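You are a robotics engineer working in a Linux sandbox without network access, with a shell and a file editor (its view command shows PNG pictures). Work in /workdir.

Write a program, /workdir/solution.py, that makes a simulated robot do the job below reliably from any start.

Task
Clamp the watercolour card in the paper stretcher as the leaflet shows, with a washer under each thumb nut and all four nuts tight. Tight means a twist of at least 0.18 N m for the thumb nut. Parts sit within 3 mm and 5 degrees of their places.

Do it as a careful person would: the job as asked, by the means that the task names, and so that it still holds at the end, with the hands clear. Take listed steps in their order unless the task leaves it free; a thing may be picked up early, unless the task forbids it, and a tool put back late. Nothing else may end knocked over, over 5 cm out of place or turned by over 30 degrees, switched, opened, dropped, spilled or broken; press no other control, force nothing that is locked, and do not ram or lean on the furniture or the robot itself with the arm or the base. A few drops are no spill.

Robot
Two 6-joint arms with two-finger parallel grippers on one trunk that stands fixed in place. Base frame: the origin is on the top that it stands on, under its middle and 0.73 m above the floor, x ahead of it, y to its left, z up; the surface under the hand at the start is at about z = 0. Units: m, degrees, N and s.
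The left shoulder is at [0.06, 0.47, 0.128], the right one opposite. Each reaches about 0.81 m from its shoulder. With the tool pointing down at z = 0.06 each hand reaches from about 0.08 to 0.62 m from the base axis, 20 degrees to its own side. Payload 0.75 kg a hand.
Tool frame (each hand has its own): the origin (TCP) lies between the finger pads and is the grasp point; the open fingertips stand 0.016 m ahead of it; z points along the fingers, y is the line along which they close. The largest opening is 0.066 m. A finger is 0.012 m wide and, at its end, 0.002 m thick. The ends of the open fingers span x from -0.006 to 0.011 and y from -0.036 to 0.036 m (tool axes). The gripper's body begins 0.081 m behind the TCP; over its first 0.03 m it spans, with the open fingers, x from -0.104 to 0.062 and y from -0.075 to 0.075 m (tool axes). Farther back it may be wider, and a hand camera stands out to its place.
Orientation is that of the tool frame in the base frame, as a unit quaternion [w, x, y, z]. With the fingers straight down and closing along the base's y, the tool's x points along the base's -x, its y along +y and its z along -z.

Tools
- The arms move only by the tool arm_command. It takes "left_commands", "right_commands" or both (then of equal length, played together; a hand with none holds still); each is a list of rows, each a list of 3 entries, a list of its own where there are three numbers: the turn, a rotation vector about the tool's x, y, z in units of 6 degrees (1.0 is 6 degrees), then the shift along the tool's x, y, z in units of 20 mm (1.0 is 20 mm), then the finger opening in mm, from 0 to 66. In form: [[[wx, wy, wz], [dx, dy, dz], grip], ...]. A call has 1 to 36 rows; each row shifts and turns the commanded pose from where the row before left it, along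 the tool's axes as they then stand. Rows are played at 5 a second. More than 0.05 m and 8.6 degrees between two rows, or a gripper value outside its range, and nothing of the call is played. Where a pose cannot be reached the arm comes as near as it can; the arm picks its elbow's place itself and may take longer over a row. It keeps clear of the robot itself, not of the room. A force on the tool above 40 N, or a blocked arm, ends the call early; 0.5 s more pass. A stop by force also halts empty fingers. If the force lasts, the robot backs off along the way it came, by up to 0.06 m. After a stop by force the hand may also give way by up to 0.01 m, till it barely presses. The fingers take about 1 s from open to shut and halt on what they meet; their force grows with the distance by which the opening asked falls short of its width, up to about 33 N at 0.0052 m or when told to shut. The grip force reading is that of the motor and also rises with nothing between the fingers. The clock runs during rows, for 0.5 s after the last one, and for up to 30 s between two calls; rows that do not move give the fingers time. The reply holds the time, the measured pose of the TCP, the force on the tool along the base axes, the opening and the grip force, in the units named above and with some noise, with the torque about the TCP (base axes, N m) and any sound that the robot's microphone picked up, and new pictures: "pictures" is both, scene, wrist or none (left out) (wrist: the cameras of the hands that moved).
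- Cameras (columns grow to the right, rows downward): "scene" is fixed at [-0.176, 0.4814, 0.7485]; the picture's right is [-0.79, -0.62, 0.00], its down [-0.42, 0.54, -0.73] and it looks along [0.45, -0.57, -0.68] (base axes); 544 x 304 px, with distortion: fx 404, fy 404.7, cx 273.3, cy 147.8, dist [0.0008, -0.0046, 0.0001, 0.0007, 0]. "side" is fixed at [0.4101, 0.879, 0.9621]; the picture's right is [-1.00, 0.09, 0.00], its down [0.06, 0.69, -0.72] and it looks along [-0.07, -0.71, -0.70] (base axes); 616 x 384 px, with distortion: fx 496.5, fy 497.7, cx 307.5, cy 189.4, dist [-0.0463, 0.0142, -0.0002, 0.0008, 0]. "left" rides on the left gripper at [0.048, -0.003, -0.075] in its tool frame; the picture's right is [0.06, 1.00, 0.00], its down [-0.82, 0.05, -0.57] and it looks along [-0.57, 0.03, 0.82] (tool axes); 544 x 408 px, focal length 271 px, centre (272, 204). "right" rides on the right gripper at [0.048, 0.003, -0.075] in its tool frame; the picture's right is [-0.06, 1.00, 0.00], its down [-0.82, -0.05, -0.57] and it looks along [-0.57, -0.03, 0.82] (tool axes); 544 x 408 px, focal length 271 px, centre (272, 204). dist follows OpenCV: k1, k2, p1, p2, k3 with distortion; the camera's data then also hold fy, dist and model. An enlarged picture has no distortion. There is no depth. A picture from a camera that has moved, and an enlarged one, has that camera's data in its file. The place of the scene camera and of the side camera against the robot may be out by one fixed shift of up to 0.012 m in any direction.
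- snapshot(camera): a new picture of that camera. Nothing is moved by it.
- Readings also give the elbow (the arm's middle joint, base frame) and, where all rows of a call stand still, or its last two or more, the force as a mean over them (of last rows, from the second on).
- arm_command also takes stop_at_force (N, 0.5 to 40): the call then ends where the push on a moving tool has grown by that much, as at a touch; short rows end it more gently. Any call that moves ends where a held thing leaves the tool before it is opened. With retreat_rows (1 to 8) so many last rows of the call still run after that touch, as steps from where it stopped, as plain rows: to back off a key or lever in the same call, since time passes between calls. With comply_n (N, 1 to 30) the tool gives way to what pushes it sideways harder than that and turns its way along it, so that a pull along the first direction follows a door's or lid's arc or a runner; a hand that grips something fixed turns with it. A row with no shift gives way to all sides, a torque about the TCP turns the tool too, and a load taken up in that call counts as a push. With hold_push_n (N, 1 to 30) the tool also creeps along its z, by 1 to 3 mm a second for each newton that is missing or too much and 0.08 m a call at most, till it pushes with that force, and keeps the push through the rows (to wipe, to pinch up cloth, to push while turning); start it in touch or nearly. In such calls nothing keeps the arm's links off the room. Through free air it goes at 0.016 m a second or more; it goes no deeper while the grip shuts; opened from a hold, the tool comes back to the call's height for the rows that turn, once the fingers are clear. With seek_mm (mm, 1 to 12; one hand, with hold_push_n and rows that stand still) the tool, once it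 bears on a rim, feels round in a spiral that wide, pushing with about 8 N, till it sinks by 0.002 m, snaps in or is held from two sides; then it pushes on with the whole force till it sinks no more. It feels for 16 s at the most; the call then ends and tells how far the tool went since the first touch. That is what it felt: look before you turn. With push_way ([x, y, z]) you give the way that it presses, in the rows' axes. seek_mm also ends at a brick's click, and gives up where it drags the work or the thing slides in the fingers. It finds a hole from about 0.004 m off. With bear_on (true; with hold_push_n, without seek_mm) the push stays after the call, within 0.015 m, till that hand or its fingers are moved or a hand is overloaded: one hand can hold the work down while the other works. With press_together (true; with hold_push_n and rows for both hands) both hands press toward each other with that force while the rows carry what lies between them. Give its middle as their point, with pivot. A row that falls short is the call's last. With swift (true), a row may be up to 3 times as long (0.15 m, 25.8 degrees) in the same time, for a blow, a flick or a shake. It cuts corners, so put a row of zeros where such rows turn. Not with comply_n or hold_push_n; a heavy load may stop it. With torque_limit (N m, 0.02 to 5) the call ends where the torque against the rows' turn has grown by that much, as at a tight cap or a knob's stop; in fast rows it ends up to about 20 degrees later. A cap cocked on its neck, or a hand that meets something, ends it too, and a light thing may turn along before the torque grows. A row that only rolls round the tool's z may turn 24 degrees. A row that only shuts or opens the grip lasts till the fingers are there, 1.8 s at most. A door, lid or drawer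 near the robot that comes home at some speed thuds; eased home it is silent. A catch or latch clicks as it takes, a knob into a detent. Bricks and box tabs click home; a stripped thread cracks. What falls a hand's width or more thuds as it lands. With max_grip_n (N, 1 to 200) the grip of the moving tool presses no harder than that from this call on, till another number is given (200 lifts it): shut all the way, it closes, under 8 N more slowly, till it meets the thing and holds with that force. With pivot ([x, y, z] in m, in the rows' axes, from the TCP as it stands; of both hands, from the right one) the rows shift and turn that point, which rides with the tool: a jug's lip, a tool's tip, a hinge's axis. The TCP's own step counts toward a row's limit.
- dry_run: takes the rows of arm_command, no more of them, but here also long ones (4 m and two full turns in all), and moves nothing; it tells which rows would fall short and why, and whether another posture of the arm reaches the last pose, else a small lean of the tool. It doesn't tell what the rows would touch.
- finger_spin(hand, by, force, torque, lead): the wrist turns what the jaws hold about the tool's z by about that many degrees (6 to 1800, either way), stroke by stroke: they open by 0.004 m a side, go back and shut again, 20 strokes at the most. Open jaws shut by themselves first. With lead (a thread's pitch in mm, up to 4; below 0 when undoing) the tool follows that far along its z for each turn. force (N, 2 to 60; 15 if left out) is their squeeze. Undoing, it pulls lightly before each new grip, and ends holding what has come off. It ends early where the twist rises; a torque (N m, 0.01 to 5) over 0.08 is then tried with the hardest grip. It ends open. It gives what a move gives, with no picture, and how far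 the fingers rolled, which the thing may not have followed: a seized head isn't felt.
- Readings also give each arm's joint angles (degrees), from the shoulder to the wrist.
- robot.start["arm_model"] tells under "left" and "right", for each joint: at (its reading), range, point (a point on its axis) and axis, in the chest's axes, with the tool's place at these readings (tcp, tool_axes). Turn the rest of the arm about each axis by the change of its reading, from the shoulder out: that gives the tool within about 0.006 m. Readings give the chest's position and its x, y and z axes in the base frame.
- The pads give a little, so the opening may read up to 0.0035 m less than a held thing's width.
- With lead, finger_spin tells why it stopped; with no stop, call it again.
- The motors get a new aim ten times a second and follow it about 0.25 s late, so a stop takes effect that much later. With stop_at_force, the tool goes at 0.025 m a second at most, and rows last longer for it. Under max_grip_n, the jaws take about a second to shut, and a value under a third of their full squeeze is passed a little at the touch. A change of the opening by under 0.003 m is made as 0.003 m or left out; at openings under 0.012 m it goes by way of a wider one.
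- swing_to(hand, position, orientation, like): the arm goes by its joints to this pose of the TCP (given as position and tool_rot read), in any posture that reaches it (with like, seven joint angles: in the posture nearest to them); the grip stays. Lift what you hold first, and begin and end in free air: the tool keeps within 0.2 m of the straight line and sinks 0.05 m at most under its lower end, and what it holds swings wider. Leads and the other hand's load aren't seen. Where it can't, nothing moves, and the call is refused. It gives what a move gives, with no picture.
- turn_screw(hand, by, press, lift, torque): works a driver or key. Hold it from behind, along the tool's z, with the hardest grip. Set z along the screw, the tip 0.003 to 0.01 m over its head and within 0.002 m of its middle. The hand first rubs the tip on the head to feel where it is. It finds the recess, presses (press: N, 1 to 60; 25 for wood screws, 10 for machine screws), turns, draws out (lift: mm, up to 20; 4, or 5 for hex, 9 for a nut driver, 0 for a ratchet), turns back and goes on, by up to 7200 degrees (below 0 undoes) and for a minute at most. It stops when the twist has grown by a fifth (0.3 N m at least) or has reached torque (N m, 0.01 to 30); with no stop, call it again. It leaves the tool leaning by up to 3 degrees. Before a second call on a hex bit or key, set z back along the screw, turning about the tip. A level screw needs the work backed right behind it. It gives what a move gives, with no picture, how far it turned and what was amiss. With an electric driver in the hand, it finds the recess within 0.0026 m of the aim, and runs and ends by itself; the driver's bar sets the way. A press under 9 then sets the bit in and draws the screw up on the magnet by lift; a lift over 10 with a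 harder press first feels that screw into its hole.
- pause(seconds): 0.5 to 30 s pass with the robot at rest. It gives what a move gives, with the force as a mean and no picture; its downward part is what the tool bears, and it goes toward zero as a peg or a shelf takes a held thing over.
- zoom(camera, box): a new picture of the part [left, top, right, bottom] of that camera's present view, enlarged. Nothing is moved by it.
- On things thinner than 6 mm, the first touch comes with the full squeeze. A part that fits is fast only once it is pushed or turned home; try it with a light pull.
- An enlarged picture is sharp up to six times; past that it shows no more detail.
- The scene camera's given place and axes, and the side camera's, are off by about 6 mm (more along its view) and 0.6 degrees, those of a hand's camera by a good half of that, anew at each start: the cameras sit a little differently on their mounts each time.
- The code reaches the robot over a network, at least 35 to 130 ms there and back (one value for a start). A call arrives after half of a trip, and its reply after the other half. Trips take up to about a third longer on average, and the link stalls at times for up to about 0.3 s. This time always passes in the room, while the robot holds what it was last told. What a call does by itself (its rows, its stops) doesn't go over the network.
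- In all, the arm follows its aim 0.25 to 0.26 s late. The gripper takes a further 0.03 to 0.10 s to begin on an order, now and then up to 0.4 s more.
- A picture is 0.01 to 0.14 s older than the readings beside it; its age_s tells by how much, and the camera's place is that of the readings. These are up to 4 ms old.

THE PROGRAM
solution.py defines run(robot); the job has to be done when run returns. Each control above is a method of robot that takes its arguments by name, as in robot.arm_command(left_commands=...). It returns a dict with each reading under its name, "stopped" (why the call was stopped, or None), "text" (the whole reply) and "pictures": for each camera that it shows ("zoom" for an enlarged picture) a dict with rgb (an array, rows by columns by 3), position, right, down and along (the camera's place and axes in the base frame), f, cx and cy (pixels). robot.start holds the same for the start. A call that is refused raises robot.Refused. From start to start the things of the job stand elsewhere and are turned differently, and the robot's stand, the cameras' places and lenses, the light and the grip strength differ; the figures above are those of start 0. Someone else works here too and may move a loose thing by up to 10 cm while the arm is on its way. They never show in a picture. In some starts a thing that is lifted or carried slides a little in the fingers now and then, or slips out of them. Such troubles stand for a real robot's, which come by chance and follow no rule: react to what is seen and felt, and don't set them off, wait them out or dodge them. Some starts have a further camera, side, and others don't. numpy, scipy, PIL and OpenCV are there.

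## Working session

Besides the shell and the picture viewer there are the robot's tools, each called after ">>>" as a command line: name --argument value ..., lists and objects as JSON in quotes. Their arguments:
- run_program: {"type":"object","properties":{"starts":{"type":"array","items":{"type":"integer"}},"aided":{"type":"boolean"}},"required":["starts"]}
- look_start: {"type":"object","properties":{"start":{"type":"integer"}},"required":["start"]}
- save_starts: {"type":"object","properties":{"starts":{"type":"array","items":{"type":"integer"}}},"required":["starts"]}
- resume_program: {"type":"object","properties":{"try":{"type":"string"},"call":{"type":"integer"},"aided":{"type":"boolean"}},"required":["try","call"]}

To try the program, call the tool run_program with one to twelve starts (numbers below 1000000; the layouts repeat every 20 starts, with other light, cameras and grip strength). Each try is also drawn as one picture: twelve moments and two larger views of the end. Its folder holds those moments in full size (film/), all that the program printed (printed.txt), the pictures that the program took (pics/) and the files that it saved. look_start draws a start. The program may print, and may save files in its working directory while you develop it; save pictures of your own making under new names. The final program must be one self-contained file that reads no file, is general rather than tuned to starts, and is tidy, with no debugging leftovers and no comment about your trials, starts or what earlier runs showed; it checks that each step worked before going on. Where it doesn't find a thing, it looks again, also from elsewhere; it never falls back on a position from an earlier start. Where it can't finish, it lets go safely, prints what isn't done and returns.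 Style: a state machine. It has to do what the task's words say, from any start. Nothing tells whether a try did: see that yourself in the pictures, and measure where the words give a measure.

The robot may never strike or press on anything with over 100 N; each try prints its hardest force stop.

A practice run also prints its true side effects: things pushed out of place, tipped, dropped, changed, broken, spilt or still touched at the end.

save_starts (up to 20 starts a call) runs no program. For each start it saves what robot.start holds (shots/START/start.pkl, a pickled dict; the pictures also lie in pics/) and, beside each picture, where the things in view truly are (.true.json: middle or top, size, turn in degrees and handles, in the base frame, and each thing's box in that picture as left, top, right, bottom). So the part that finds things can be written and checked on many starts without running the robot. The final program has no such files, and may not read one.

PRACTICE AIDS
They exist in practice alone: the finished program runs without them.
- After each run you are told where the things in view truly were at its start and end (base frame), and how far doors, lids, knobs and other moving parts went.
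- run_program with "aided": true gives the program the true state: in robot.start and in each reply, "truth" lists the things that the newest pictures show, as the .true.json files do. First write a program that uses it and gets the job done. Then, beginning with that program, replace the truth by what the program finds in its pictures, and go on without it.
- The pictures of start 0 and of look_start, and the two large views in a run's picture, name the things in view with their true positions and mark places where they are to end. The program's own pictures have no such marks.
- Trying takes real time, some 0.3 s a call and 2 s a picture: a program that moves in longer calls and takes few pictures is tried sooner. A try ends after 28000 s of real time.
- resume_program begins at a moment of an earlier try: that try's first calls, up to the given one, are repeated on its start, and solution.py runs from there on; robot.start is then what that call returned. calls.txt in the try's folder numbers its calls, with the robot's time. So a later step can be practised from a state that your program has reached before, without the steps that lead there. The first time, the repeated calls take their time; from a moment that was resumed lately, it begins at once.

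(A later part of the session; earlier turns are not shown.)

```bash
cd /workdir && cat dev/src/80_hands.py dev/src/82_card.py
```

```text
# ---------------------------------------------------------------- taking and placing

class StudSearch:
    """A cloud of the ways in which the aim at the studs may be off; each dab that fails thins it out."""

    def __init__(self, mouths):
        self.steps = np.random.default_rng(0).normal(size=(400, 6)) * (0, 0, np.radians(0.3), 0.0009, 0.0009, 0)
        self.steps[0] = 0
        self.spots = (self.steps[:, None, 3:] + np.cross(self.steps[:, None, :3], mouths))[..., :2]
        self.weights = np.ones(len(self.steps))
        self.tried = False

    def chances(self, offsets):
        return 0.04 + 0.86 * ramp(np.linalg.norm(self.spots - offsets[:, :2], axis=2), 0.0013, 0.0004)

    def learn(self, track, entered):
        """Takes in where the mouths were during a dab, and which of them went on."""
        chances = np.max([self.chances(offsets) for offsets in track], 0)
        self.weights *= np.where(entered, chances, 1 - chances).prod(1)
        self.tried = True

    def aim(self):
        return self.steps[np.argmax([self.weights @ self.chances(spot).prod(1) for spot in self.spots]) * self.tried]


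class Handler:
    """The moves of a hand with a bar, a washer or a nut."""

    TIPS = np.array([TIP * UP])
    DABS = 15
    DABS_PER_LOOK = 5

    def __init__(self, cell, lookout, planner):
        self.cell, self.lookout, self.planner = cell, lookout, planner

    def take(self, part, move):
        """Takes a part from where it lies, or from the other hand."""
        cell, arm, grip = self.cell, move.arm, move.grip
        giver = cell.holder(part)

        def grasp(back=0.0):
            tool = part.place @ move.twin @ inverse(grip.place)
            return shifted(tool, back * way_out(tool))

        arm.opening = grip.width + FINGER_ROOM
        cell.travel(arm, arm.reach(grasp(HOVER)), look=True, rest=2)
        self.lookout.confirm(arm, part)
        arm.glide(grasp(0.012), look=True)
        arm.settle(grasp(0.012), self.TIPS, 0.0015, 0.003)
        self.lookout.confirm(arm, part)
        arm.glide(grasp(), free=False, look=True)
        arm.settle(grasp(), self.TIPS, 0.002, 0.0012, tries=4)
        say('   at grasp', mm(difference(arm.tool, grasp())), arm.force)
        self.lookout.confirm(arm, part)
        held = inverse(arm.tool) @ part.place @ move.twin
        arm.set_fingers(0.0)
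        say('   shut gap %.1f' % (1000 * arm.gap))
        if not -0.004 < arm.gap - grip.width < 0.003:
            raise Trouble(f"the fingers missed the {part.kind.name}")
        if giver:
            self.release(giver)
        arm.part, arm.grip, arm.width = part, pose(held[:3, 3] * (1, 0, 1), grip.place[:3, :3]), grip.width
        over_base = cell.on_base(part) and not giver
        arm.rise((HOVER + 0.015 * over_base) * way_out(arm.tool), look=True, rest=2)
        self.lookout.check_grip(arm)
        say(true(arm, 'lifted'))

    def bring(self, arm, goal, rise):
        """Takes the held part to some height over a place. Returns the twin that suits the arm there."""
        kind = arm.part.kind
        _, twin = self.planner.hold(arm, kind, goal, Grip(arm.grip, arm.width), self.cell.fixed[:1], rise=rise)
        if twin is None:
            raise Trouble(f"the {kind.name} cannot be put there as it is held")
        self.cell.travel(arm, arm.reach(shifted(goal @ twin, rise * UP) @ inverse(arm.grip)), look=True, rest=2)
        return twin

    def lower(self, arm, place, keep=False):
        """Moves the held part to a place. Returns where its mouths are then."""
        arm.glide(place @ inverse(arm.grip), stride=0.005, free=False, look=True)
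        self.lookout.check_grip(arm, keep)
        say('   lower', mm(difference(arm.part.place, place)), arm.force, true(arm, place=arm.part.place))
        return apply(arm.part.place, arm.part.kind.mouths)

    def take_aim(self, arm, spot):
        """Hovers over a spot of the base and looks. Returns where this hand's camera will see the part at that spot."""
        cell, part = self.cell, arm.part
        self.lower(arm, shifted(cell.base @ spot, 0.012 * UP), keep=True)
        if part.kind.radius or not self.lookout.measure(arm):
            self.lookout.track_base([arm.view()], arm)
            return cell.base @ spot
        measured = part.place
        self.lookout.check_grip(arm)
        return moved(cell.base @ spot, difference(part.place, measured) * (0, 0, 1, 1, 1, 0))

    def find_studs(self, arm, spot):
        """Dabs the held part down from the spot where its mouths are level with the studs' tips, till it goes on."""
        kind = arm.part.kind
        search = StudSearch(kind.mouths @ (self.cell.base @ spot)[:3, :3].T)
        for attempt in range(self.DABS):
            if attempt % self.DABS_PER_LOOK == 0:
                goal = self.take_aim(arm, spot)
                search.weights **= 0.5
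            aim, tips = moved(goal, search.aim()), apply(goal, kind.mouths)
            say('   dab', attempt, mm(search.aim()))
            self.lower(arm, shifted(aim, 0.006 * UP), keep=True)
            over = shifted(aim, 0.003 * UP) @ inverse(arm.grip)
            arm.glide(over, stride=0.005, look=True)
            arm.settle(over, apply(arm.grip, kind.mouths), 0.0005, 0.0012)
            say('   over', mm(difference(arm.tool, over)), arm.force)
            track = [apply(arm.tool @ arm.grip, kind.mouths) - tips]
            for depth, least in ((0.0035, 0.001), (0.0065, 0.0035)):
                track.append(self.lower(arm, shifted(aim, -depth * UP)) - tips)
                if track[-1][:, 2].max() > -least:
                    search.learn(track, track[-1][:, 2] < -least - 0.001)
                    break
            else:
                return aim
        raise Trouble(f"the {kind.name} does not go onto its stud")

    def thread_on(self, arm, seat):
        """Lowers the held part over its studs, as far as it slides.

        A long bar is drawn outward to make room for the short ones, before it comes down on the card.
        """
        cell, kind = self.cell, arm.part.kind
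        home = kind.seats[seat]
        rise = STUD_HEIGHT - apply(home, kind.mouths)[0, 2]
        twin = self.bring(arm, cell.base @ home, rise + 0.012)
        self.lookout.check_grip(arm)
        goal = shifted(self.find_studs(arm, shifted(home @ twin, rise * UP)), (kind.drop - rise) * UP)
        outward = unit((goal[:3, 3] - cell.base[:3, 3]) * (1, 1, 0))
        with suppress(Trouble):
            if kind is SHORT_BAR:
                self.ease_in(arm, goal, outward)
            elif kind is LONG_BAR:
                for out, height in ((0, 0.008), (0.0025, 0.006), (0.0025, 0.001)):
                    self.lower(arm, shifted(goal, out * outward + height * UP))
            else:
                self.lower(arm, goal)
        if arm.part:
            self.release(arm)

    def ease_in(self, arm, goal, outward):
        """Lowers a short bar past the long bars' steps. Where it catches, it is levelled and leant another way."""
        floor = apply(goal, SHORT_BAR.mouths)[0, 2]
        for along, out in ((0, 0.0015), (0.002, 0.002), (-0.002, 0.002), (0, 0.0035), (0.0035, 0.003), (-0.0035, 0.003)):
            aim = shifted(goal, along * goal[:3, 0] + out * outward)
            for _ in range(2):
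                self.lower(arm, shifted(aim, (BAR_THICK / 2 + 0.003) * UP), keep=True)
            if self.lower(arm, aim)[:, 2].max() < floor + 0.004:
                return

    def drag(self, part, goals):
        """Presses the open fingertips on a part and drags it to one of the goals."""
        move = self.planner.dragging(part, goals)
        if move is None:
            raise Trouble(f"neither hand can get at the {part.kind.name}")
        arm, above = move.arm, part.place @ move.twin @ inverse(move.grip.place)
        arm.opening = move.grip.width + FINGER_ROOM
        tips = np.array([(0, side * arm.opening / 2, TIP) for side in (-1, 1)])
        self.cell.travel(arm, arm.reach(shifted(above, HOVER * UP)))
        arm.glide(above, look=True)
        arm.settle(above, tips, 0.002)
        arm.glide(shifted(above, -0.009 * UP), stride=0.004, free=False, look=True)
        end = moved(arm.tool, np.r_[0, 0, difference(move.goal, part.place)[2:5], -0.004])
        say('   touch', mm(difference(arm.tool, above)), arm.force)
        arm.glide(end, stride=0.003, free=False, look=True)
        arm.settle(end, tips, 0.0008, 0.01, tries=4, push=2 * TOUCH)
        say('   dragged', mm(difference(arm.tool, end)), arm.force)
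        part.place = move.goal
        arm.rise(HOVER * UP, rest=0)

    def put_down(self, arm, goal):
        twin = self.bring(arm, goal, HOVER)
        with suppress(Trouble):
            self.lookout.check_grip(arm)
        if self.cell.room_for(arm, goal @ twin @ inverse(arm.grip)) < -0.003:
            raise Trouble(f"there is no room for the hand as it holds the {arm.part.kind.name}")
        for rise in (0.008, 0.0):
            tool = shifted(goal @ twin, rise * UP) @ inverse(arm.grip)
            arm.glide(tool, free=rise > 0, look=True)
            arm.settle(tool, self.TIPS, 0.003, 0.002, tries=2)
        say(true(arm, 'put down'))
        self.release(arm)

    def lay_aside(self, arm):
        """Lays the held part on a free spot, on the face that is turned away from the hand."""
        if arm.tool[2, 3] < 0.1:
            arm.rise(HOVER * UP, rest=0)
        back = -arm.grip[2, :3]
        face = np.sign(back) * (np.abs(back) == np.abs(back).max())
        stances = [about(UP, yaw) @ swing(face, UP) for yaw in range(0, 360, 90)]
        goals = self.planner.rests(arm.part, stances, [(0, arm, Grip(arm.grip, arm.width))])
        if not goals:
            raise Trouble(f"there is no room to lay the {arm.part.kind.name} down")
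        self.put_down(arm, goals[0][1])

    def let_down(self, arm):
        """Lowers the held part where it is till it touches, and lets go of it."""
        height = apply(arm.tool @ arm.grip, arm.part.kind.cloud)[:, 2].min()
        with suppress(Trouble):
            arm.glide(shifted(arm.tool, -height * UP), free=False, stop_at_force=8)
        if arm.part:
            self.release(arm)

    def release(self, arm):
        arm.part.place, arm.part = arm.tool @ arm.grip, None
        arm.set_fingers(arm.width + FINGER_ROOM)
        arm.rise(HOVER * way_out(arm.tool), rest=0)

    def withdraw(self, arm):
        """Lifts an empty hand out of the things, once its fingers are free of them."""
        if arm.tool[2, 3] < 0.11:
            if arm.opening == 0 and arm.gap > 0.002:
                arm.set_fingers(arm.gap + FINGER_ROOM)
            arm.rise(HOVER * way_out(arm.tool), rest=0)


# ---------------------------------------------------------------- the card

class CardGrip:
    """A pinch on one of the card's short edges, and the hand's poses on the way into it and out of it.

    The hand is too bulky to lie level, so the lower finger first scoops the edge up till the card
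    slopes as the hand does. The card is laid down the other way round: far edge first.
    """

    OPENING = 0.03
    BITE = 0.016
    STEEP = 46
    SLOPE = 18

    def __init__(self, end, offset, skew, side):
        self.edge = pose(axes=about(UP, end)) @ pose((offset, -CARD_HALF[1], -CARD_THICK / 2))
        self.axes = about(UP, skew) @ np.array([-side * AHEAD, side * UP, LEFT]).T
        self.side = side
        self.place = inverse(self.tool(np.eye(4), 0, (0, self.BITE, 0), CARD_THICK))
        self.cost = 200 * abs(offset) + 0.1 * abs(skew)

    def tool(self, card, pitch, tip, opening=OPENING):
        """The hand pitched down against the card, with its lower fingertip at a point counted from the edge."""
        return (card @ self.edge @ pose(tip, about(AHEAD, -pitch) @ self.axes)
                @ pose((-TIP_MIDDLE, self.side * opening / 2, -TIP)))

    def tilted(self, card, slope, span):
        """The card with the held edge raised about a line that far from it."""
        hinge = card @ self.edge @ pose(span * LEFT)
        return hinge @ pose(axes=about(AHEAD, -slope)) @ inverse(hinge) @ card

    def bearing(self, card, slope, span, pitch):
        """The hand pitched so far from level, with the tilted card's edge on its lower pad."""
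        return self.tool(self.tilted(card, slope, span), pitch - slope, about(AHEAD, slope - pitch) @ (self.BITE * LEFT))

    def way_in(self, card):
        return [self.tool(card, self.STEEP, (0, inward, height))
                for inward, height in ((-0.007, 0.03), (-0.007, -0.012), (0.011, -0.012))]

    def scoop(self, card):
        return [self.bearing(card, slope, 0.165, pitch)
                for slope, pitch in ((0, self.STEEP), (8, 36), (self.SLOPE - 1, self.SLOPE))]

    def way_out(self, card):
        span = 2 * CARD_HALF[1]
        return [self.bearing(card, self.SLOPE, span, self.SLOPE), self.bearing(card, 10, span, 38),
                self.tool(card, 58, (0, 0.005, 0.004)), self.tool(card, 58, (0, -0.012, 0.004)),
                self.tool(card, 58, (0, -0.014, 0.04))]


class CardHandler:
    """Takes the card off its rails and lays it on the base."""

    CREEP = 0.002
    LIFT = 0.055

    def __init__(self, cell, lookout):
        self.cell, self.lookout = cell, lookout

    def strain(self, arm, tools, solids):
        """How awkward some poses of the open hand are; inf if it cannot take them all."""
        strain = arm.strain(np.array(tools)).max()
        points, pads = hand_cloud(CardGrip.OPENING)
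        room = min(clearance(solids, apply(tool, points), pads) for tool in tools) if strain < np.inf else 0
        return strain + 12 * ramp(room, 0.005, 0) if room > 0 else np.inf

    def plan(self, card):
        cell, best = self.cell, None
        solids = cell.solids(card)
        for arm, *shape in product(cell.arms, (0, 180), np.arange(-0.05, 0.051, 0.01), range(-40, 41, 10), (1, -1)):
            grip = CardGrip(*shape)
            scoop = grip.scoop(card.place)
            cost = grip.cost + self.strain(arm, [*grip.way_in(card.place), *scoop, shifted(scoop[-1], self.LIFT * UP)], solids)
            for twin in CARD.twins if cost < np.inf else ():
                goal = cell.base @ CARD.seats[0] @ twin
                tools = grip.way_out(goal)
                total = cost + self.strain(arm, [*tools, shifted(tools[0], self.LIFT * UP)], solids) + cell.whim()
                if total < (best.cost if best else np.inf):
                    best = Move(total, arm, grip, np.eye(4), goal, 0)
        return best

    def take(self, card, move):
        cell, arm, grip = self.cell, move.arm, move.grip
        arm.opening = grip.OPENING
        cell.travel(arm, arm.reach(grip.way_in(card.place)[0]), look=True, rest=2)
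        self.lookout.confirm(arm, card)
        above, before, under = grip.way_in(card.place)
        tips = np.array([TIP * UP])
        arm.settle(above, tips, 0.002)
        arm.glide(before, look=True)
        arm.settle(before, tips, 0.002, 0.0015, tries=3)
        say('   before', mm(difference(arm.tool, before)), arm.force)
        self.lookout.confirm(arm, card)
        arm.glide(under, stride=0.006, look=True)
        say('   under', mm(difference(arm.tool, under)), arm.force)
        arm.glide(*grip.scoop(card.place), stride=0.008, look=True)
        say('   scooped', mm(difference(arm.tool, grip.scoop(card.place)[-1])), arm.force)
        arm.set_fingers(0.0, look=True)
        say('   shut gap %.1f' % (1000 * arm.gap))
        if arm.gap > 0.005:
            raise Trouble("the fingers missed the card")
        arm.part, arm.grip, arm.width = card, grip.place, CARD_THICK
        arm.rise(self.LIFT * UP, look=True)

    def lay(self, move, insist=False):
        cell, arm, grip = self.cell, move.arm, move.grip
        sloping = grip.tilted(move.goal, grip.SLOPE, 2 * CARD_HALF[1])
        sloping = shifted(sloping, -self.CREEP * (move.goal @ grip.edge)[:3, 1])
        cell.travel(arm, arm.reach(shifted(sloping, 0.05 * UP) @ inverse(arm.grip)), look=True)
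        if not self.lookout.measure(arm) and not insist:
            raise Trouble("the card is not where it should be in the fingers")
        card, over = arm.part, shifted(sloping, 0.008 * UP) @ inverse(arm.grip)
        arm.glide(shifted(over, 0.03 * UP), look=True)
        arm.settle(shifted(over, 0.03 * UP), apply(arm.grip, CARD.cloud), 0.0015, 0.004)
        arm.glide(over, look=True)
        arm.settle(over, apply(arm.grip, CARD.cloud), 0.001, 0.003)
        say('   over', mm(difference(arm.tool, over)), arm.force)
        arm.glide(shifted(over, -0.006 * UP), stride=0.004, free=False, look=True)
        say('   down', mm(difference(arm.tool, shifted(over, -0.006 * UP))), arm.force)
        slid = inverse(move.goal) @ sloping @ inverse(arm.grip) @ grip.place @ inverse(sloping) @ move.goal
        slid = slid[:3, 3] - self.CREEP * grip.edge[:3, 1]
        arm.part, card.place = None, move.goal
        arm.set_fingers(grip.OPENING, look=True)
        for tool in grip.way_out(move.goal @ pose(slid * (1, 1, 0))):
            arm.glide(tool, stride=0.008, free=False, look=True)
            say('   out', mm(difference(arm.tool, tool)), arm.force)
```

```bash
cd /workdir && cat dev/src/85_nuts.py dev/src/90_job.py; cat dev/xjob.py dev/build.py
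```

```text
# ---------------------------------------------------------------- turning the nuts

class Tightener:
    """Turns a nut down its stud with the last joint, stroke by stroke, and measures the twist at the end.

    That joint's axis passes close to one edge of the pads, where they squeeze a nut out. So the
    hand is centred by sight for each stroke. For the last pull the nut is taken in mid-pad, and
    by the flats on which the last stroke had it.
    """

    LEAN_COST = 2.6
    OPENING = 0.037
    DEPTH = 0.0115
    CLEAR = 0.016
    GRABS = 5
    STROKE = 290
    STROKES = 18
    SQUEEZE = 18
    SNUG = 0.12
    AIM = 0.28
    ENOUGH = 0.235

    def __init__(self, cell, lookout):
        self.cell, self.lookout = cell, lookout

    def around(self, nut, axes, offset=0.0):
        """The tool's pose with these axes that has the nut between the fingers."""
        return pose(nut.place[:3, 3], axes) @ pose((-offset, 0, -self.DEPTH))

    def stance(self, nut):
        """The arm that stands best over a nut, and its tool's pose there; far out it has to lean."""
        options = []
        for arm, lean in product(self.cell.arms, range(16)):
            tool = self.around(nut, leaning(heading(nut.place[:3, 3] - arm.chain.shoulder), -lean))
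            options.append((arm.strain(np.array([tool, tool @ pose(-HOVER * UP)])).max() + self.LEAN_COST * lean, arm, tool))
        cost, arm, tool = cheapest(options)
        say('   stance', arm.name, 'cost %.0f lean %.0f' % (cost, angle_between(tool[:3, 2], -UP)))
        if cost == np.inf:
            raise Trouble("neither hand can turn a thumb nut")
        return arm, tool

    def grab(self, arm, nut, axis, offset, squeeze):
        """Brings the open hand down round the nut and shuts it; again, if the arm has settled elsewhere."""
        for _ in range(self.GRABS):
            self.lookout.follow_nut(arm, nut)
            tool = self.around(nut, swing(arm.tool[:3, 2], axis) @ arm.tool[:3, :3], offset)
            arm.settle(tool, np.array([self.DEPTH * UP]), 0.0011, 0.0025)
            say('      centred', 1000 * apply(inverse(arm.tool), nut.place[:3, 3]), arm.force, arm.robot.n)
            arm.relax(rest=0)
            arm.set_fingers(0.0, squeeze)
            miss = apply(inverse(arm.tool), nut.place[:3, 3]) - (offset, 0, self.DEPTH)
            say('      shut', 1000 * miss, 'gap %.1f' % (1000 * arm.gap))
            if abs(arm.gap - 2 * NUT_RADIUS) < 0.004 and (np.abs(miss) < (0.0025, 0.004, 0.004)).all():
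                return
            arm.set_fingers(self.OPENING, look=True)
        raise Trouble("the fingers missed a thumb nut")

    def wind_back(self, arm, degrees):
        """Turns the open hand back above the nut. Returns the joint's own friction."""
        if arm.roll(-degrees, 23.9, rest=2, look=True):
            raise Trouble("the fingers caught on something")
        return abs(arm.torque[2])

    def pull(self, arm, friction):
        """Turns on in short steps till the twist is reached, or the pads slip. Returns the twist."""
        start, twists = arm.tool[:3, 3], [0.0]
        for step in range(20):
            stopped = arm.roll(4, 4, rest=3)
            twists.append(arm.torque[2] - friction)
            twist, slip = sorted(twists)[-2], np.linalg.norm(arm.tool[:3, 3] - start)
            if stopped or twist > self.AIM or slip > 0.0035 or (step > 10 and twist < self.SNUG):
                break
        say('   pull', np.array(twists), 'friction %.2f' % friction, 1000 * (arm.tool[:3, 3] - start), 'gap %.1f' % (1000 * arm.gap), true(arm, part=Part(NUT, None), place=arm.tool))
        return twist

    def tighten(self, nut):
        arm, tool = self.stance(nut)
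        arm.opening, axis = self.OPENING, tool[:3, 2]
        self.cell.travel(arm, arm.reach(tool @ pose(-HOVER * UP)), rest=0)
        frictions, snug = [], False
        for _ in range(self.STROKES):
            roll = np.degrees(arm.joints[5])
            if snug:
                self.wind_back(arm, 45 * round((roll + 10) / 45))
                self.grab(arm, nut, axis, TIP_MIDDLE, FULL_SQUEEZE)
                twist = self.pull(arm, np.median(frictions))
                nut.tight, snug = twist > self.ENOUGH, twist > self.SNUG
            else:
                frictions.append(self.wind_back(arm, roll + self.STROKE / 2))
                self.grab(arm, nut, axis, 0.0013, self.SQUEEZE)
                snug = bool(arm.roll(self.STROKE, 12, torque_limit=self.SNUG))
                say('   stroke', (arm.reply['stopped'] or '')[:60], 'gap %.1f' % (1000 * arm.gap), arm.force, '%.2f %.2f' % (arm.torque[2], frictions[-1]), true(arm, part=nut, place=arm.tool))
            nut.turned = True
            arm.set_fingers(self.OPENING)
            arm.rise(-(HOVER if nut.tight else self.CLEAR) * axis, rest=0)
            if nut.tight:
                return
        raise Trouble("a thumb nut does not get tight")


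# ---------------------------------------------------------------- the job

class Job:
    """The state machine. Each state is a method that returns the next one; trouble leads to recover."""

    STEPS = 400
    SETBACKS = 30
    SETBACKS_PER_PART = 8
    SURVEYS = 6

    def __init__(self, robot):
        self.robot = robot
        self.cell = Cell(robot)
        self.lookout = Lookout(self.cell)
        self.planner = Planner(self.cell)
        self.hands = Handler(self.cell, self.lookout, self.planner)
        self.cards = CardHandler(self.cell, self.lookout)
        self.tightener = Tightener(self.cell, self.lookout)
        self.views, self.calibrated = [], []
        self.part = self.move = self.trouble = self.failed = None
        self.setbacks = self.surveys = 0

    def run(self, state):
        for _ in range(self.STEPS):
            say(enter(self, state))
            try:
                state = state()
            except (Trouble, self.robot.Refused) as trouble:
                say('TROUBLE', trouble)
                self.trouble, self.failed, self.setbacks = trouble, state, self.setbacks + 1
                state = self.recover if self.setbacks < self.SETBACKS else None
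            if state is None:
                break
        self.finish()

    def locate(self):
        """Finds the stretcher's base; after a failure, the hands look from elsewhere as well."""
        cell, pictures = self.cell, self.robot.start["pictures"]
        views = [View(pictures[name], white_gains(pictures[name]["rgb"])) for name in ("scene", "side") if name in pictures]
        for arm in cell.arms:
            if self.setbacks:
                spot = np.r_[cell.chance.uniform((0.25, -0.15), (0.45, 0.1)), 0]
                joints = cell.viewpoint(arm, spot[None], 0.4)
                cell.travel(arm, arm.joints if joints is None else joints, look=True)
            views.append(arm.view())
        base = find_base(views)
        if base is None:
            raise Trouble("the stretcher's base was not found")
        cell.room = surroundings(base, [arm.chain.shoulder for arm in cell.arms])
        cell.right.chain.wall = base[1, 3] - WALL
        cell.place_base(base)
        return self.calibrate

    def calibrate(self):
        for arm in self.cell.arms:
            if arm not in self.calibrated:
                self.views += [arm.view(shot) for shot in self.cell.calibrate(arm)]
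                say('   calibrated', arm.name, np.array([arm.calibration.miss(s) for s in arm.sightings]))
                self.calibrated.append(arm)
        return self.survey

    def survey(self):
        self.surveys += 1
        self.lookout.survey(self.views)
        self.views = []
        return self.choose

    def choose(self):
        """Picks the next part in the leaflet's order; one that is already on the base comes first."""
        cell = self.cell
        for kind in KINDS:
            if self.lookout.missing(kind):
                self.trouble = f"a {kind.name} was not found"
                return self.survey if self.surveys < self.SURVEYS else None
            waiting = [part for part in cell.parts if part.kind is kind and not part.done]
            if waiting:
                self.part = min(waiting, key=lambda part: (not cell.on_base(part), part.setbacks, abs(part.place[1, 3])))
                cell.restless = 8 * max(0, self.part.setbacks - 1)
                if self.part.setbacks > self.SETBACKS_PER_PART:
                    return None
                return self.inspect if self.part.seat is None else self.verify
        return None

    def nearer_arm(self):
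        return self.cell.left if self.part.place[1, 3] > 0 else self.cell.right

    def inspect(self):
        self.lookout.inspect(self.nearer_arm(), self.part)
        self.part.seat = self.cell.seat_under(self.part)
        return self.plan if self.part.seat is None else self.verify

    def plan(self):
        self.move = (self.cards if self.part.kind is CARD else self.planner).plan(self.part)
        if self.move is None:
            if self.cell.holder(self.part):
                raise Trouble(f"the other hand cannot take the {self.part.kind.name} over")
            return self.shove
        say('   move', self.move.arm.name, 'cost %.0f' % self.move.cost, 'seat', self.move.seat, 'pitch %.0f' % angle_between(self.move.grip.place[:3, 2], -UP), self.move.grip.place[:3, 3] * 1000, self.move.goal[:3, 3] * 1000)
        return self.take

    def shove(self):
        self.part.setbacks += 1
        self.hands.drag(self.part, self.planner.clearings(self.part))
        return self.choose

    def take(self):
        (self.cards if self.part.kind is CARD else self.hands).take(self.part, self.move)
        return self.seat if self.move.seat is not None else self.hold_out if self.move.aloft else self.put_down

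    def hold_out(self):
        arm = self.move.arm
        self.cell.travel(arm, arm.reach(self.move.goal @ inverse(arm.grip)), look=True, rest=2)
        arm.relax(look=True)
        self.lookout.check_grip(arm)
        return self.plan

    def put_down(self):
        self.hands.put_down(self.move.arm, self.move.goal)
        self.part.setbacks += 0.5
        return self.inspect

    def seat(self):
        if self.part.kind is CARD:
            self.cards.lay(self.move)
        else:
            self.hands.thread_on(self.move.arm, self.move.seat)
        self.part.seat = self.move.seat
        return self.verify

    def verify(self):
        """Looks whether the part is home. A nut that is on its thread keeps its seat in any case."""
        part, loose = self.part, self.part.kind is NUT and not self.part.tight
        miss = self.lookout.seat_miss(self.nearer_arm(), part)
        if miss is not None and part.kind is CARD:
            if np.abs(miss[:, :2]).max() > 0.0026 or np.linalg.norm(miss.mean(0)[:2]) > 0.0011 + 0.00015 * part.setbacks:
                return self.nudge
        elif miss is None or miss[:, 2].max() > SEATED + loose * THREAD_LENGTH:
            part.seat, part.tight = part.seat if part.turned else None, False
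            raise Trouble(f"the {part.kind.name} is not " + ("at its place" if miss is None else "all the way down"))
        part.done = not loose
        return self.tighten if loose else self.choose

    def nudge(self):
        self.part.setbacks += 1
        self.hands.drag(self.part, [(0, self.cell.seat_place(self.part, 0), 0)])
        return self.choose

    def tighten(self):
        self.tightener.tighten(self.part)
        return self.verify

    def recover(self):
        """Frees the hands, then goes on from the last sound state."""
        if self.part:
            self.part.setbacks += 1
        for arm in self.cell.arms:
            self.free(arm)
        if len(self.calibrated) == len(self.cell.arms):
            return self.relocate if self.failed in (self.seat, self.verify, self.nudge, self.tighten) else self.choose
        self.cell.restless = 8 * self.setbacks
        return None if self.setbacks > self.SURVEYS else self.calibrate if self.calibrated else self.locate

    def relocate(self):
        self.lookout.refind_base(self.nearer_arm())
        return self.choose

    def free(self, arm):
        """Lays down what a hand still holds, and lifts the hand."""
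        if not arm.anchored:
            arm.anchor()
        if arm.part and arm.gap < arm.width - 0.004:
            arm.lose()
        if not arm.part:
            return self.hands.withdraw(arm)
        try:
            self.cards.lay(self.move, insist=True) if arm.part.kind is CARD else self.hands.lay_aside(arm)
        except Trouble:
            self.hands.let_down(arm) if arm.part else self.hands.withdraw(arm)

    def finish(self):
        """Takes the hands clear, and tells what is left undone."""
        for step, arm in product((self.free, self.cell.park), self.cell.arms):
            with suppress(Trouble, self.robot.Refused):
                step(arm)
        undone = {kind.name: len(kind.seats) - sum(part.done for part in self.cell.parts if part.kind is kind) for kind in KINDS}
        if any(undone.values()):
            print("Not done:", ", ".join(f"{count} x {name}" for name, count in undone.items() if count), f"({self.trouble})")
        else:
            print("The card is clamped, and all four thumb nuts are tight.")


def run(robot):
    job = Job(robot)
    job.run(job.locate)
import sys; sys.path.insert(0,'/workdir/dev')
from dbg import *
import truth,os,glob,traceback
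NAME={'card':'watercolour card','long bar':'long clamp bar','short bar':'short clamp bar','washer':'washer','thumb nut':'thumb nut'}
G={}
def dump(job):
    cell=job.cell;n=cell.robot.n
    d=dict(base=cell.base,base0=G['base0'],fixed=cell.fixed,room=cell.room,start=G['start'],n=n,surveys=job.surveys,
      parts=[(p.kind.name,{k:v for k,v in vars(p).items() if k!='kind'}) for p in cell.parts],
      arms={a.name:dict(errors=a.calibration.errors,cov=a.calibration.covariance,part=cell.parts.index(a.part) if a.part else None,
         **{k:getattr(a,k) for k in('gains','opening','command','anchored','bias','way','sightings','grip','width','joints')}) for a in cell.arms})
    d['start']=os.path.abspath('log.pkl') if G['path'] is None else G['path']
    pickle.dump(d,open(f'ck_{n:03d}_{cell.robot.t:.1f}.pkl','wb'))
def restore(robot):
    K=truth.start_number();path=sorted(glob.glob(f'/workdir/runs/*_start{K}/ck_*_{robot.start["time_s"]:.1f}.pkl'))[-1];say('resumed',path)
    d=pickle.load(open(path,'rb'));now=robot.start;G['path']=d['start'];G['base0']=d['base0']
    robot.start=G['start']=pickle.load(open(d['start'],'rb'))[2];job=Job(robot);cell=job.cell;robot.n=d['n'];job.calibrated=list(cell.arms)
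    cell.base=d['base'];cell.fixed=d['fixed'];cell.room=d.get('room',d['fixed']);job.surveys=d['surveys'];cell.right.chain.wall=d['base0'][1,3]-WALL
    for n,v in d['parts']:
        p=Part([k for k in KINDS if k.name==n][0],v['place']);vars(p).update(v);cell.parts.append(p)
    for a in cell.arms:
        s=dict(d['arms'][a.name]);a.calibration.errors=s.pop('errors');a.calibration.covariance=s.pop('cov');i=s.pop('part')
        a.note(now);vars(a).update(s);a.part=None if i is None else cell.parts[i]
    return job
def true(arm,tag='',part=None,place=None):
    part=part or arm.part;place=arm.tool@arm.grip if place is None else place
    W=G['base0']@inverse(pose([0.36,truth.yb(truth.start_number()),BASE_TOP]))
    T=[t for t in arm.reply.get('truth') or [] if t['name']==NAME[part.kind.name]]
    if not T: return f'   {tag} #{arm.robot.n}'
    q=apply(inverse(W),place[:3,3]);t=min(T,key=lambda t:np.linalg.norm(q-t['centre']))
    yaw='' if part.kind.radius else 'dyaw %.1f'%wrap(heading(W[:3,:3].T@place[:3,0])-t['yaw'],90)
    return f"   {tag} TRUE err {(1000*(q-t['centre'])).round(1)} {yaw} tilt {angle_between(place[:3,2],UP):.0f}/{t['tilt']} {t['centre']} #{arm.robot.n}"
def enter(job,state):
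    watchdog()
    if job.cell.base is not None and 'base0' not in G: G['base0']=job.cell.base
    if state==job.choose or state==job.tighten: dump(job)
    p=job.part
    return f"[{job.robot.n} t={job.robot.t:.0f} r={time.time()-G['t0']:.0f} c={time.process_time():.0f}] {state.__name__.upper()} "+(f"{p.kind.name} {(p.place[:3,3]*1000).round()}" if p and state.__name__ in('inspect',) else '')
def run(robot):
    robot=Log(robot);G['t0']=time.time();G['path']=None;G['start']=robot.start
    try:
        if robot.start['time_s']>0: job=restore(robot);job.run(job.choose)
        else: job=Job(robot);job.run(job.locate)
        say('END',[(p.kind.name,p.done) for p in job.cell.parts if not p.done],job.setbacks)
    except Exception: say(traceback.format_exc());raise
"""build.py [extra.py ...] [--lib|--final]: dev/src/*.py (+ extras) -> dev/S.py and solution.py"""
import glob,sys
src=''.join(open(f).read() for f in sorted(glob.glob('/workdir/dev/src/*.py')))
src=src.rstrip('\n')+'\n'
open('/workdir/dev/S.py','w').write(src+'\ndef say(*a): pass\ndef true(*a,**k): return ""\ndef mm(d): return np.r_[np.degrees(d[:3]),1000*d[3:]]\n')
if '--final' in sys.argv:
    out=''.join(l for l in src.splitlines(True) if not l.strip().startswith('say('))
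    compile(out,'solution.py','exec');open('/workdir/solution.py','w').write(out)
elif '--lib' not in sys.argv:
    open('/workdir/solution.py','w').write(src+''.join('\n\n'+open(f).read() for f in sys.argv[1:]))
```

```bash
cd /workdir && grep -n -B6 -A1 "TROUBLE" runs/027_start58/out.txt | cut -c1-210 | head -120
```

```text
23-[38 t=171 r=207 c=44] INSPECT card [416. 225.  43.]
24-   inspect card [417.58 224.92  41.45] tilt 0 0.91 [0.84 0.99]
25-[42 t=192 r=215 c=45] PLAN 
26-   move right cost 25 seat 0 pitch 90 [-27.   0. 105.] [356.56 -55.06  35.  ]
27-[42 t=192 r=217 c=47] TAKE 
28-   check card 0.72 0.01 [ 0.18  0.12  0.13 -1.11  1.23 -0.55]     TRUE err [ 1.   1.  -0.1] dyaw 0.1 tilt 0/0 [0.42, 0.222, 0.041] #44
29:TROUBLE the card has been moved
30-[44 t=204 r=223 c=47] RECOVER 
--
32-[45 t=206 r=224 c=47] INSPECT card [418. 225.  41.]
33-   inspect card [417.61 224.89  41.95] tilt 0 0.92 [0.86 0.99]
34-[49 t=225 r=233 c=48] PLAN 
35-   move right cost 23 seat 0 pitch 90 [-27.   0. 105.] [356.56 -55.06  35.  ]
36-[49 t=225 r=235 c=49] TAKE 
37-   check card 0.76 0.03 [ 0.09  0.11  0.1  -1.73  1.18 -0.46]     TRUE err [0.4 0.9 0.5] dyaw 0.1 tilt 0/0 [0.42, 0.222, 0.041] #51
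38:TROUBLE the card has been moved
39-[51 t=237 r=240 c=50] RECOVER 
--
41-[52 t=238 r=240 c=50] INSPECT card [418. 225.  42.]
42-   inspect card [417.89 224.55  41.07] tilt 0 0.90 [0.84 0.99]
43-[55 t=250 r=245 c=50] PLAN 
44-   move right cost 29 seat 0 pitch 90 [-27.   0. 105.] [356.56 -55.06  35.  ]
45-[55 t=250 r=248 c=52] TAKE 
46-   check card 0.76 0.03 [ 0.21  0.07  0.23 -1.36  1.73 -0.13]     TRUE err [ 1.1  1.1 -0.1] dyaw 0.0 tilt 0/0 [0.42, 0.222, 0.041] #57
47:TROUBLE the card has been moved
48-[57 t=260 r=251 c=52] RECOVER 
--
309-   inspect washer [221.93  63.6   14.28] tilt 8 0.77 [0.84 0.84]
310-[277 t=774 r=545 c=88] PLAN 
311-   move right cost 13 seat 0 pitch 0 [ 3.   0.  12.8] [ 275.78 -168.25   57.55]
312-[277 t=774 r=545 c=88] TAKE 
313-   check washer 0.55 0.43 [-0.04 -0.01 -0.   -0.85 -0.7  -0.37]     TRUE err [-0.   0.5 -0.1]  tilt 0/0 [0.225, 0.06, 0.014] #280
314-   check washer 0.47 0.47 [ 0.   -0.1  -0.   -0.03  0.13  0.08]     TRUE err [-0.1  0.6 -0. ]  tilt 0/0 [0.225, 0.06, 0.014] #281
315:TROUBLE the washer has been moved
316-[281 t=792 r=551 c=89] RECOVER 
--
336-   move right cost 2 seat 0 pitch 0 [ 3.   0.  12.8] [ 275.78 -168.25   57.55]
337-[298 t=847 r=579 c=93] TAKE 
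338-   check washer 0.76 0.75 [-0.02  0.09 -0.   -0.36  0.49 -0.29]     TRUE err [-0.1  0.7  0.3]  tilt 0/0 [0.227, -0.1, 0.014] #299
339-   check washer 0.53 0.81 [-0.06 -0.06  0.   -0.03  0.07 -0.25]     TRUE err [-0.1  0.8  0.1]  tilt 0/0 [0.227, -0.1, 0.014] #300
340-   at grasp [ 0.3   0.02 -0.2   0.19  0.7   2.5 ] [-0.8 -1.5 15.3]
341-   check washer 0.41 0.57 [-0.03  0.06  0.   -0.15  0.05  0.11]     TRUE err [-0.2  0.9  0.2]  tilt 0/0 [0.227, -0.1, 0.014] #305
342:TROUBLE the washer has been moved
343-[305 t=859 r=587 c=93] RECOVER 
--
348-   move right cost 13 seat 0 pitch 0 [ 3.   0.  12.8] [ 275.78 -168.25   57.55]
349-[309 t=876 r=594 c=95] TAKE 
350-   check washer 0.57 0.47 [-0.05 -0.09 -0.   -1.7  -0.94 -0.37]     TRUE err [-1.   0.6  0.2]  tilt 0/0 [0.226, 0.06, 0.014] #312
351-   check washer 0.51 0.55 [-0.02 -0.13  0.   -0.15  0.05 -0.42]     TRUE err [-1.2  0.7 -0.2]  tilt 0/0 [0.226, 0.06, 0.014] #313
352-   at grasp [ 0.38 -0.31 -0.04  1.09  1.29  2.88] [ 2.5  3.  12.3]
353-   check washer 0.37 0.31 [-0.05 -0.08 -0.    0.15  0.2   0.08]     TRUE err [-1.   0.9 -0.1]  tilt 0/0 [0.226, 0.06, 0.014] #318
354:TROUBLE the washer has been moved
355-[318 t=901 r=606 c=96] RECOVER 
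--
360-   move right cost 5 seat 0 pitch 0 [ 3.   0.  12.8] [ 275.78 -168.25   57.55]
361-[321 t=914 r=612 c=97] TAKE 
362-   check washer 0.74 0.74 [-0.06  0.11  0.   -0.08  0.2  -0.21]     TRUE err [-0.2 -0.3  0.4]  tilt 0/0 [0.227, -0.099, 0.014] #322
363-   check washer 0.52 0.74 [ 0.03  0.04  0.    0.04  0.18 -0.2 ]     TRUE err [-0.2 -0.1  0.2]  tilt 0/0 [0.227, -0.099, 0.014] #323
364-   at grasp [ 0.31 -0.23  0.08 -0.03  1.48  2.34] [-1.6 -1.8 12.4]
365-   check washer 0.37 0.40 [-0.02 -0.14 -0.   -0.19  0.02  0.13]     TRUE err [-0.4 -0.1  0.4]  tilt 0/0 [0.227, -0.099, 0.014] #328
366:TROUBLE the washer has been moved
367-[328 t=925 r=620 c=98] RECOVER 
--
515-   check thumb nut 0.96 1.00 [ 0.04  0.03  0.02 -0.17 -0.1   0.11]     TRUE err [ 0.  -0.2  0.6]  tilt 26/26 [0.188, -0.049, 0.01] #500
516-   shut gap 22.9
517-   grip thumb nut 0.95 0.97 0.96 [-0.09 -2.83  0.03  1.13 -0.05 -2.39] gap 22.9
518-   lifted TRUE err [-0.3 -0.3  0.8]  tilt 30/28 [0.19, -0.052, 0.035] #502
519-[502 t=1339 r=890 c=123] PUT_DOWN 
520-   grip thumb nut 0.96 0.99 0.99 [ 0.49  1.49  1.23 -0.08 -0.19  0.4 ] gap 22.9
521:TROUBLE there is no room for the hand as it holds the thumb nut
522-[503 t=1344 r=892 c=123] RECOVER 
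```

```bash
cd /workdir && for s in 42 43 47 48 50 52 54; do echo == $s; grep -n "TROUBLE" runs/027_start$s/out.txt | cut -c1-150; done; cat dev/t_pics.py dev/off.py
```

```text
== 42
531:TROUBLE the thumb nut has been moved
627:TROUBLE there is no room for the hand as it holds the thumb nut
645:TROUBLE the thumb nut cannot be put there as it is held
675:TROUBLE the right arm was stopped: stopped in row 5 (right hand): the held thing left the tool; the commanded pose is now the measured one
== 43
644:TROUBLE a thumb nut is not where it was seen
== 47
292:TROUBLE there is no room for the hand as it holds the washer
== 48
== 50
488:TROUBLE the thumb nut has been moved
671:TROUBLE the thumb nut has been moved
703:TROUBLE there is no room for the hand as it holds the thumb nut
== 52
420:TROUBLE the left arm cannot reach that far
== 54
477:TROUBLE there is no room for the hand as it holds the washer
"""t_pics.py run n0 [crop] calls..."""
from off import *
run=sys.argv[1];L=load(run);n0=int(sys.argv[2]);ims=[];a=sys.argv[3:];crop=a[0]=='crop';a=a[crop:]
for i in map(int,a):
    o=with_rgb(run,i-n0,L[i-n0][2])
    for c,p in (o.get('pictures') or {}).items():
        im=np.ascontiguousarray(p['rgb'][...,::-1])
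        if crop: im=cv2.resize(im[50:250,152:392],None,fx=2,fy=2,interpolation=cv2.INTER_CUBIC)
        label(im,f'{i} {c}');ims.append(im)
    print(i,L[i-n0][0],o['stopped'],'gap',o.get('left_finger_gap'),o.get('right_finger_gap'))
save(ims,min(len(ims),3 if len(ims)<10 else 4),400 if len(ims)<10 else 320)
"""offline helpers: rebuild shots from a run folder"""
import sys,pickle,time,glob; sys.path.insert(0,'/workdir/dev')
from S import *; import S; from rd import load,folder; from viz import *; from mont import mont; from dbg import mm,wrap; import truth
np.set_printoptions(precision=2,suppress=True,linewidth=220)
class Fake:
    def __init__(s,start): s.start=start
def with_rgb(run,i,o):
    d=folder(run)
    for c,p in (o.get('pictures') or {}).items():
        if 'png' in p: p['rgb']=cv2.imdecode(p['png'],1)
        if 'rgb' not in p: p['rgb']=cv2.imread(f'{d}/pics/{i:03d}_{c}.png')[...,::-1].copy()
    return o
def shot_of(arm,run,L,i):
    arm.note(with_rgb(run,i,L[i][2]));return arm.shot()
def cell_from(d):
    cell=Cell(Fake(d['start']));cell.base=d['base'];cell.fixed=surroundings(cell.base,[a.chain.shoulder for a in cell.arms])
    for a in cell.arms:a.calibration.errors=d['cal'][a.name]
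    return cell
def save(ims,cols,w=None): mont(ims,cols,'/workdir/dev/m.png',w)
def cell_ck(run,tag='survey'):
    d=pickle.load(open(folder(run)+f'/ck_{tag}.pkl','rb'));cell=Cell(Fake(d['start']));cell.base=d['base'];cell.fixed=surroundings(cell.base,[a.chain.shoulder for a in cell.arms])
    for a in cell.arms:a.calibration.errors=d['arms'][a.name]['errors'];a.calibration.covariance=d['arms'][a.name]['cov'];a.sightings=d['arms'][a.name]['sightings']
    for n,v in d['parts']:
        p=Part([k for k in KINDS if k.name==n][0],v['place']);vars(p).update(v);cell.parts.append(p)
    return cell
def view_at(cell,run,L,i):
    o=L[i][2];c=[c for c in (o.get('pictures') or {}) if c in('left','right')]
    if not c: return None,None
    a=getattr(cell,c[0]);return a,a.view(shot_of(a,run,L,i))
def ortho(view,base,z,x0,x1,y0,y1,res):
    xs=np.arange(x1,x0,-res);ys=np.arange(y1,y0,-res)
    P=apply(base,np.stack([*np.meshgrid(xs,ys,indexing='ij'),np.full((len(xs),len(ys)),z-BASE_TOP)],-1))
    px=view.project(P);im=np.ascontiguousarray(np.clip(view.sample(view.image,px),0,255)[...,::-1].astype(np.uint8))*view.shows(px)[...,None].astype(np.uint8)
    for v in np.arange(np.ceil(x0/.05)*.05,x1,.05): cv2.line(im,(0,int((x1-v)/res)),(8,int((x1-v)/res)),(0,0,255),1);cv2.putText(im,'%.0f'%(v*1000),(10,int((x1-v)/res)+4),0,.35,(0,0,255),1)
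    for v in np.arange(np.ceil(y0/.05)*.05,y1,.05): cv2.line(im,(int((y1-v)/res),0),(int((y1-v)/res),8),(0,0,255),1);cv2.putText(im,'%.0f'%(v*1000),(int((y1-v)/res)-10,20),0,.35,(0,0,255),1)
    return im
def job_at(run,n):
    """cell from the checkpoint of a job run at call n; L indexed by absolute call number"""
    d=pickle.load(open(sorted(glob.glob(folder(run)+f'/ck_{n:03d}_*.pkl'))[0],'rb'))
    cell=Cell(Fake(pickle.load(open(d['start'],'rb'))[2]));cell.base=d['base'];cell.fixed=d['fixed'];cell.room=d.get('room',d['fixed'])
    for a in cell.arms:
        s=dict(d['arms'][a.name]);a.calibration.errors=s.pop('errors');a.calibration.covariance=s.pop('cov');s.pop('part');vars(a).update(s)
    for k,v in d['parts']:
        p=Part([x for x in KINDS if x.name==k][0],v['place']);vars(p).update(v);cell.parts.append(p)
    return cell
```

```bash
cd /workdir/dev && python3 t_pics.py 027_start58 0 44 51 280 281 305 318 2>&1 | tail -6
```

```text
44 arm_command None gap 0.0659 0.03
51 arm_command None gap 0.0659 0.03
280 arm_command None gap 0.0659 0.0322
281 arm_command None gap 0.0659 0.0322
305 arm_command None gap 0.0318 0.0326
318 arm_command None gap 0.0659 0.0322
```

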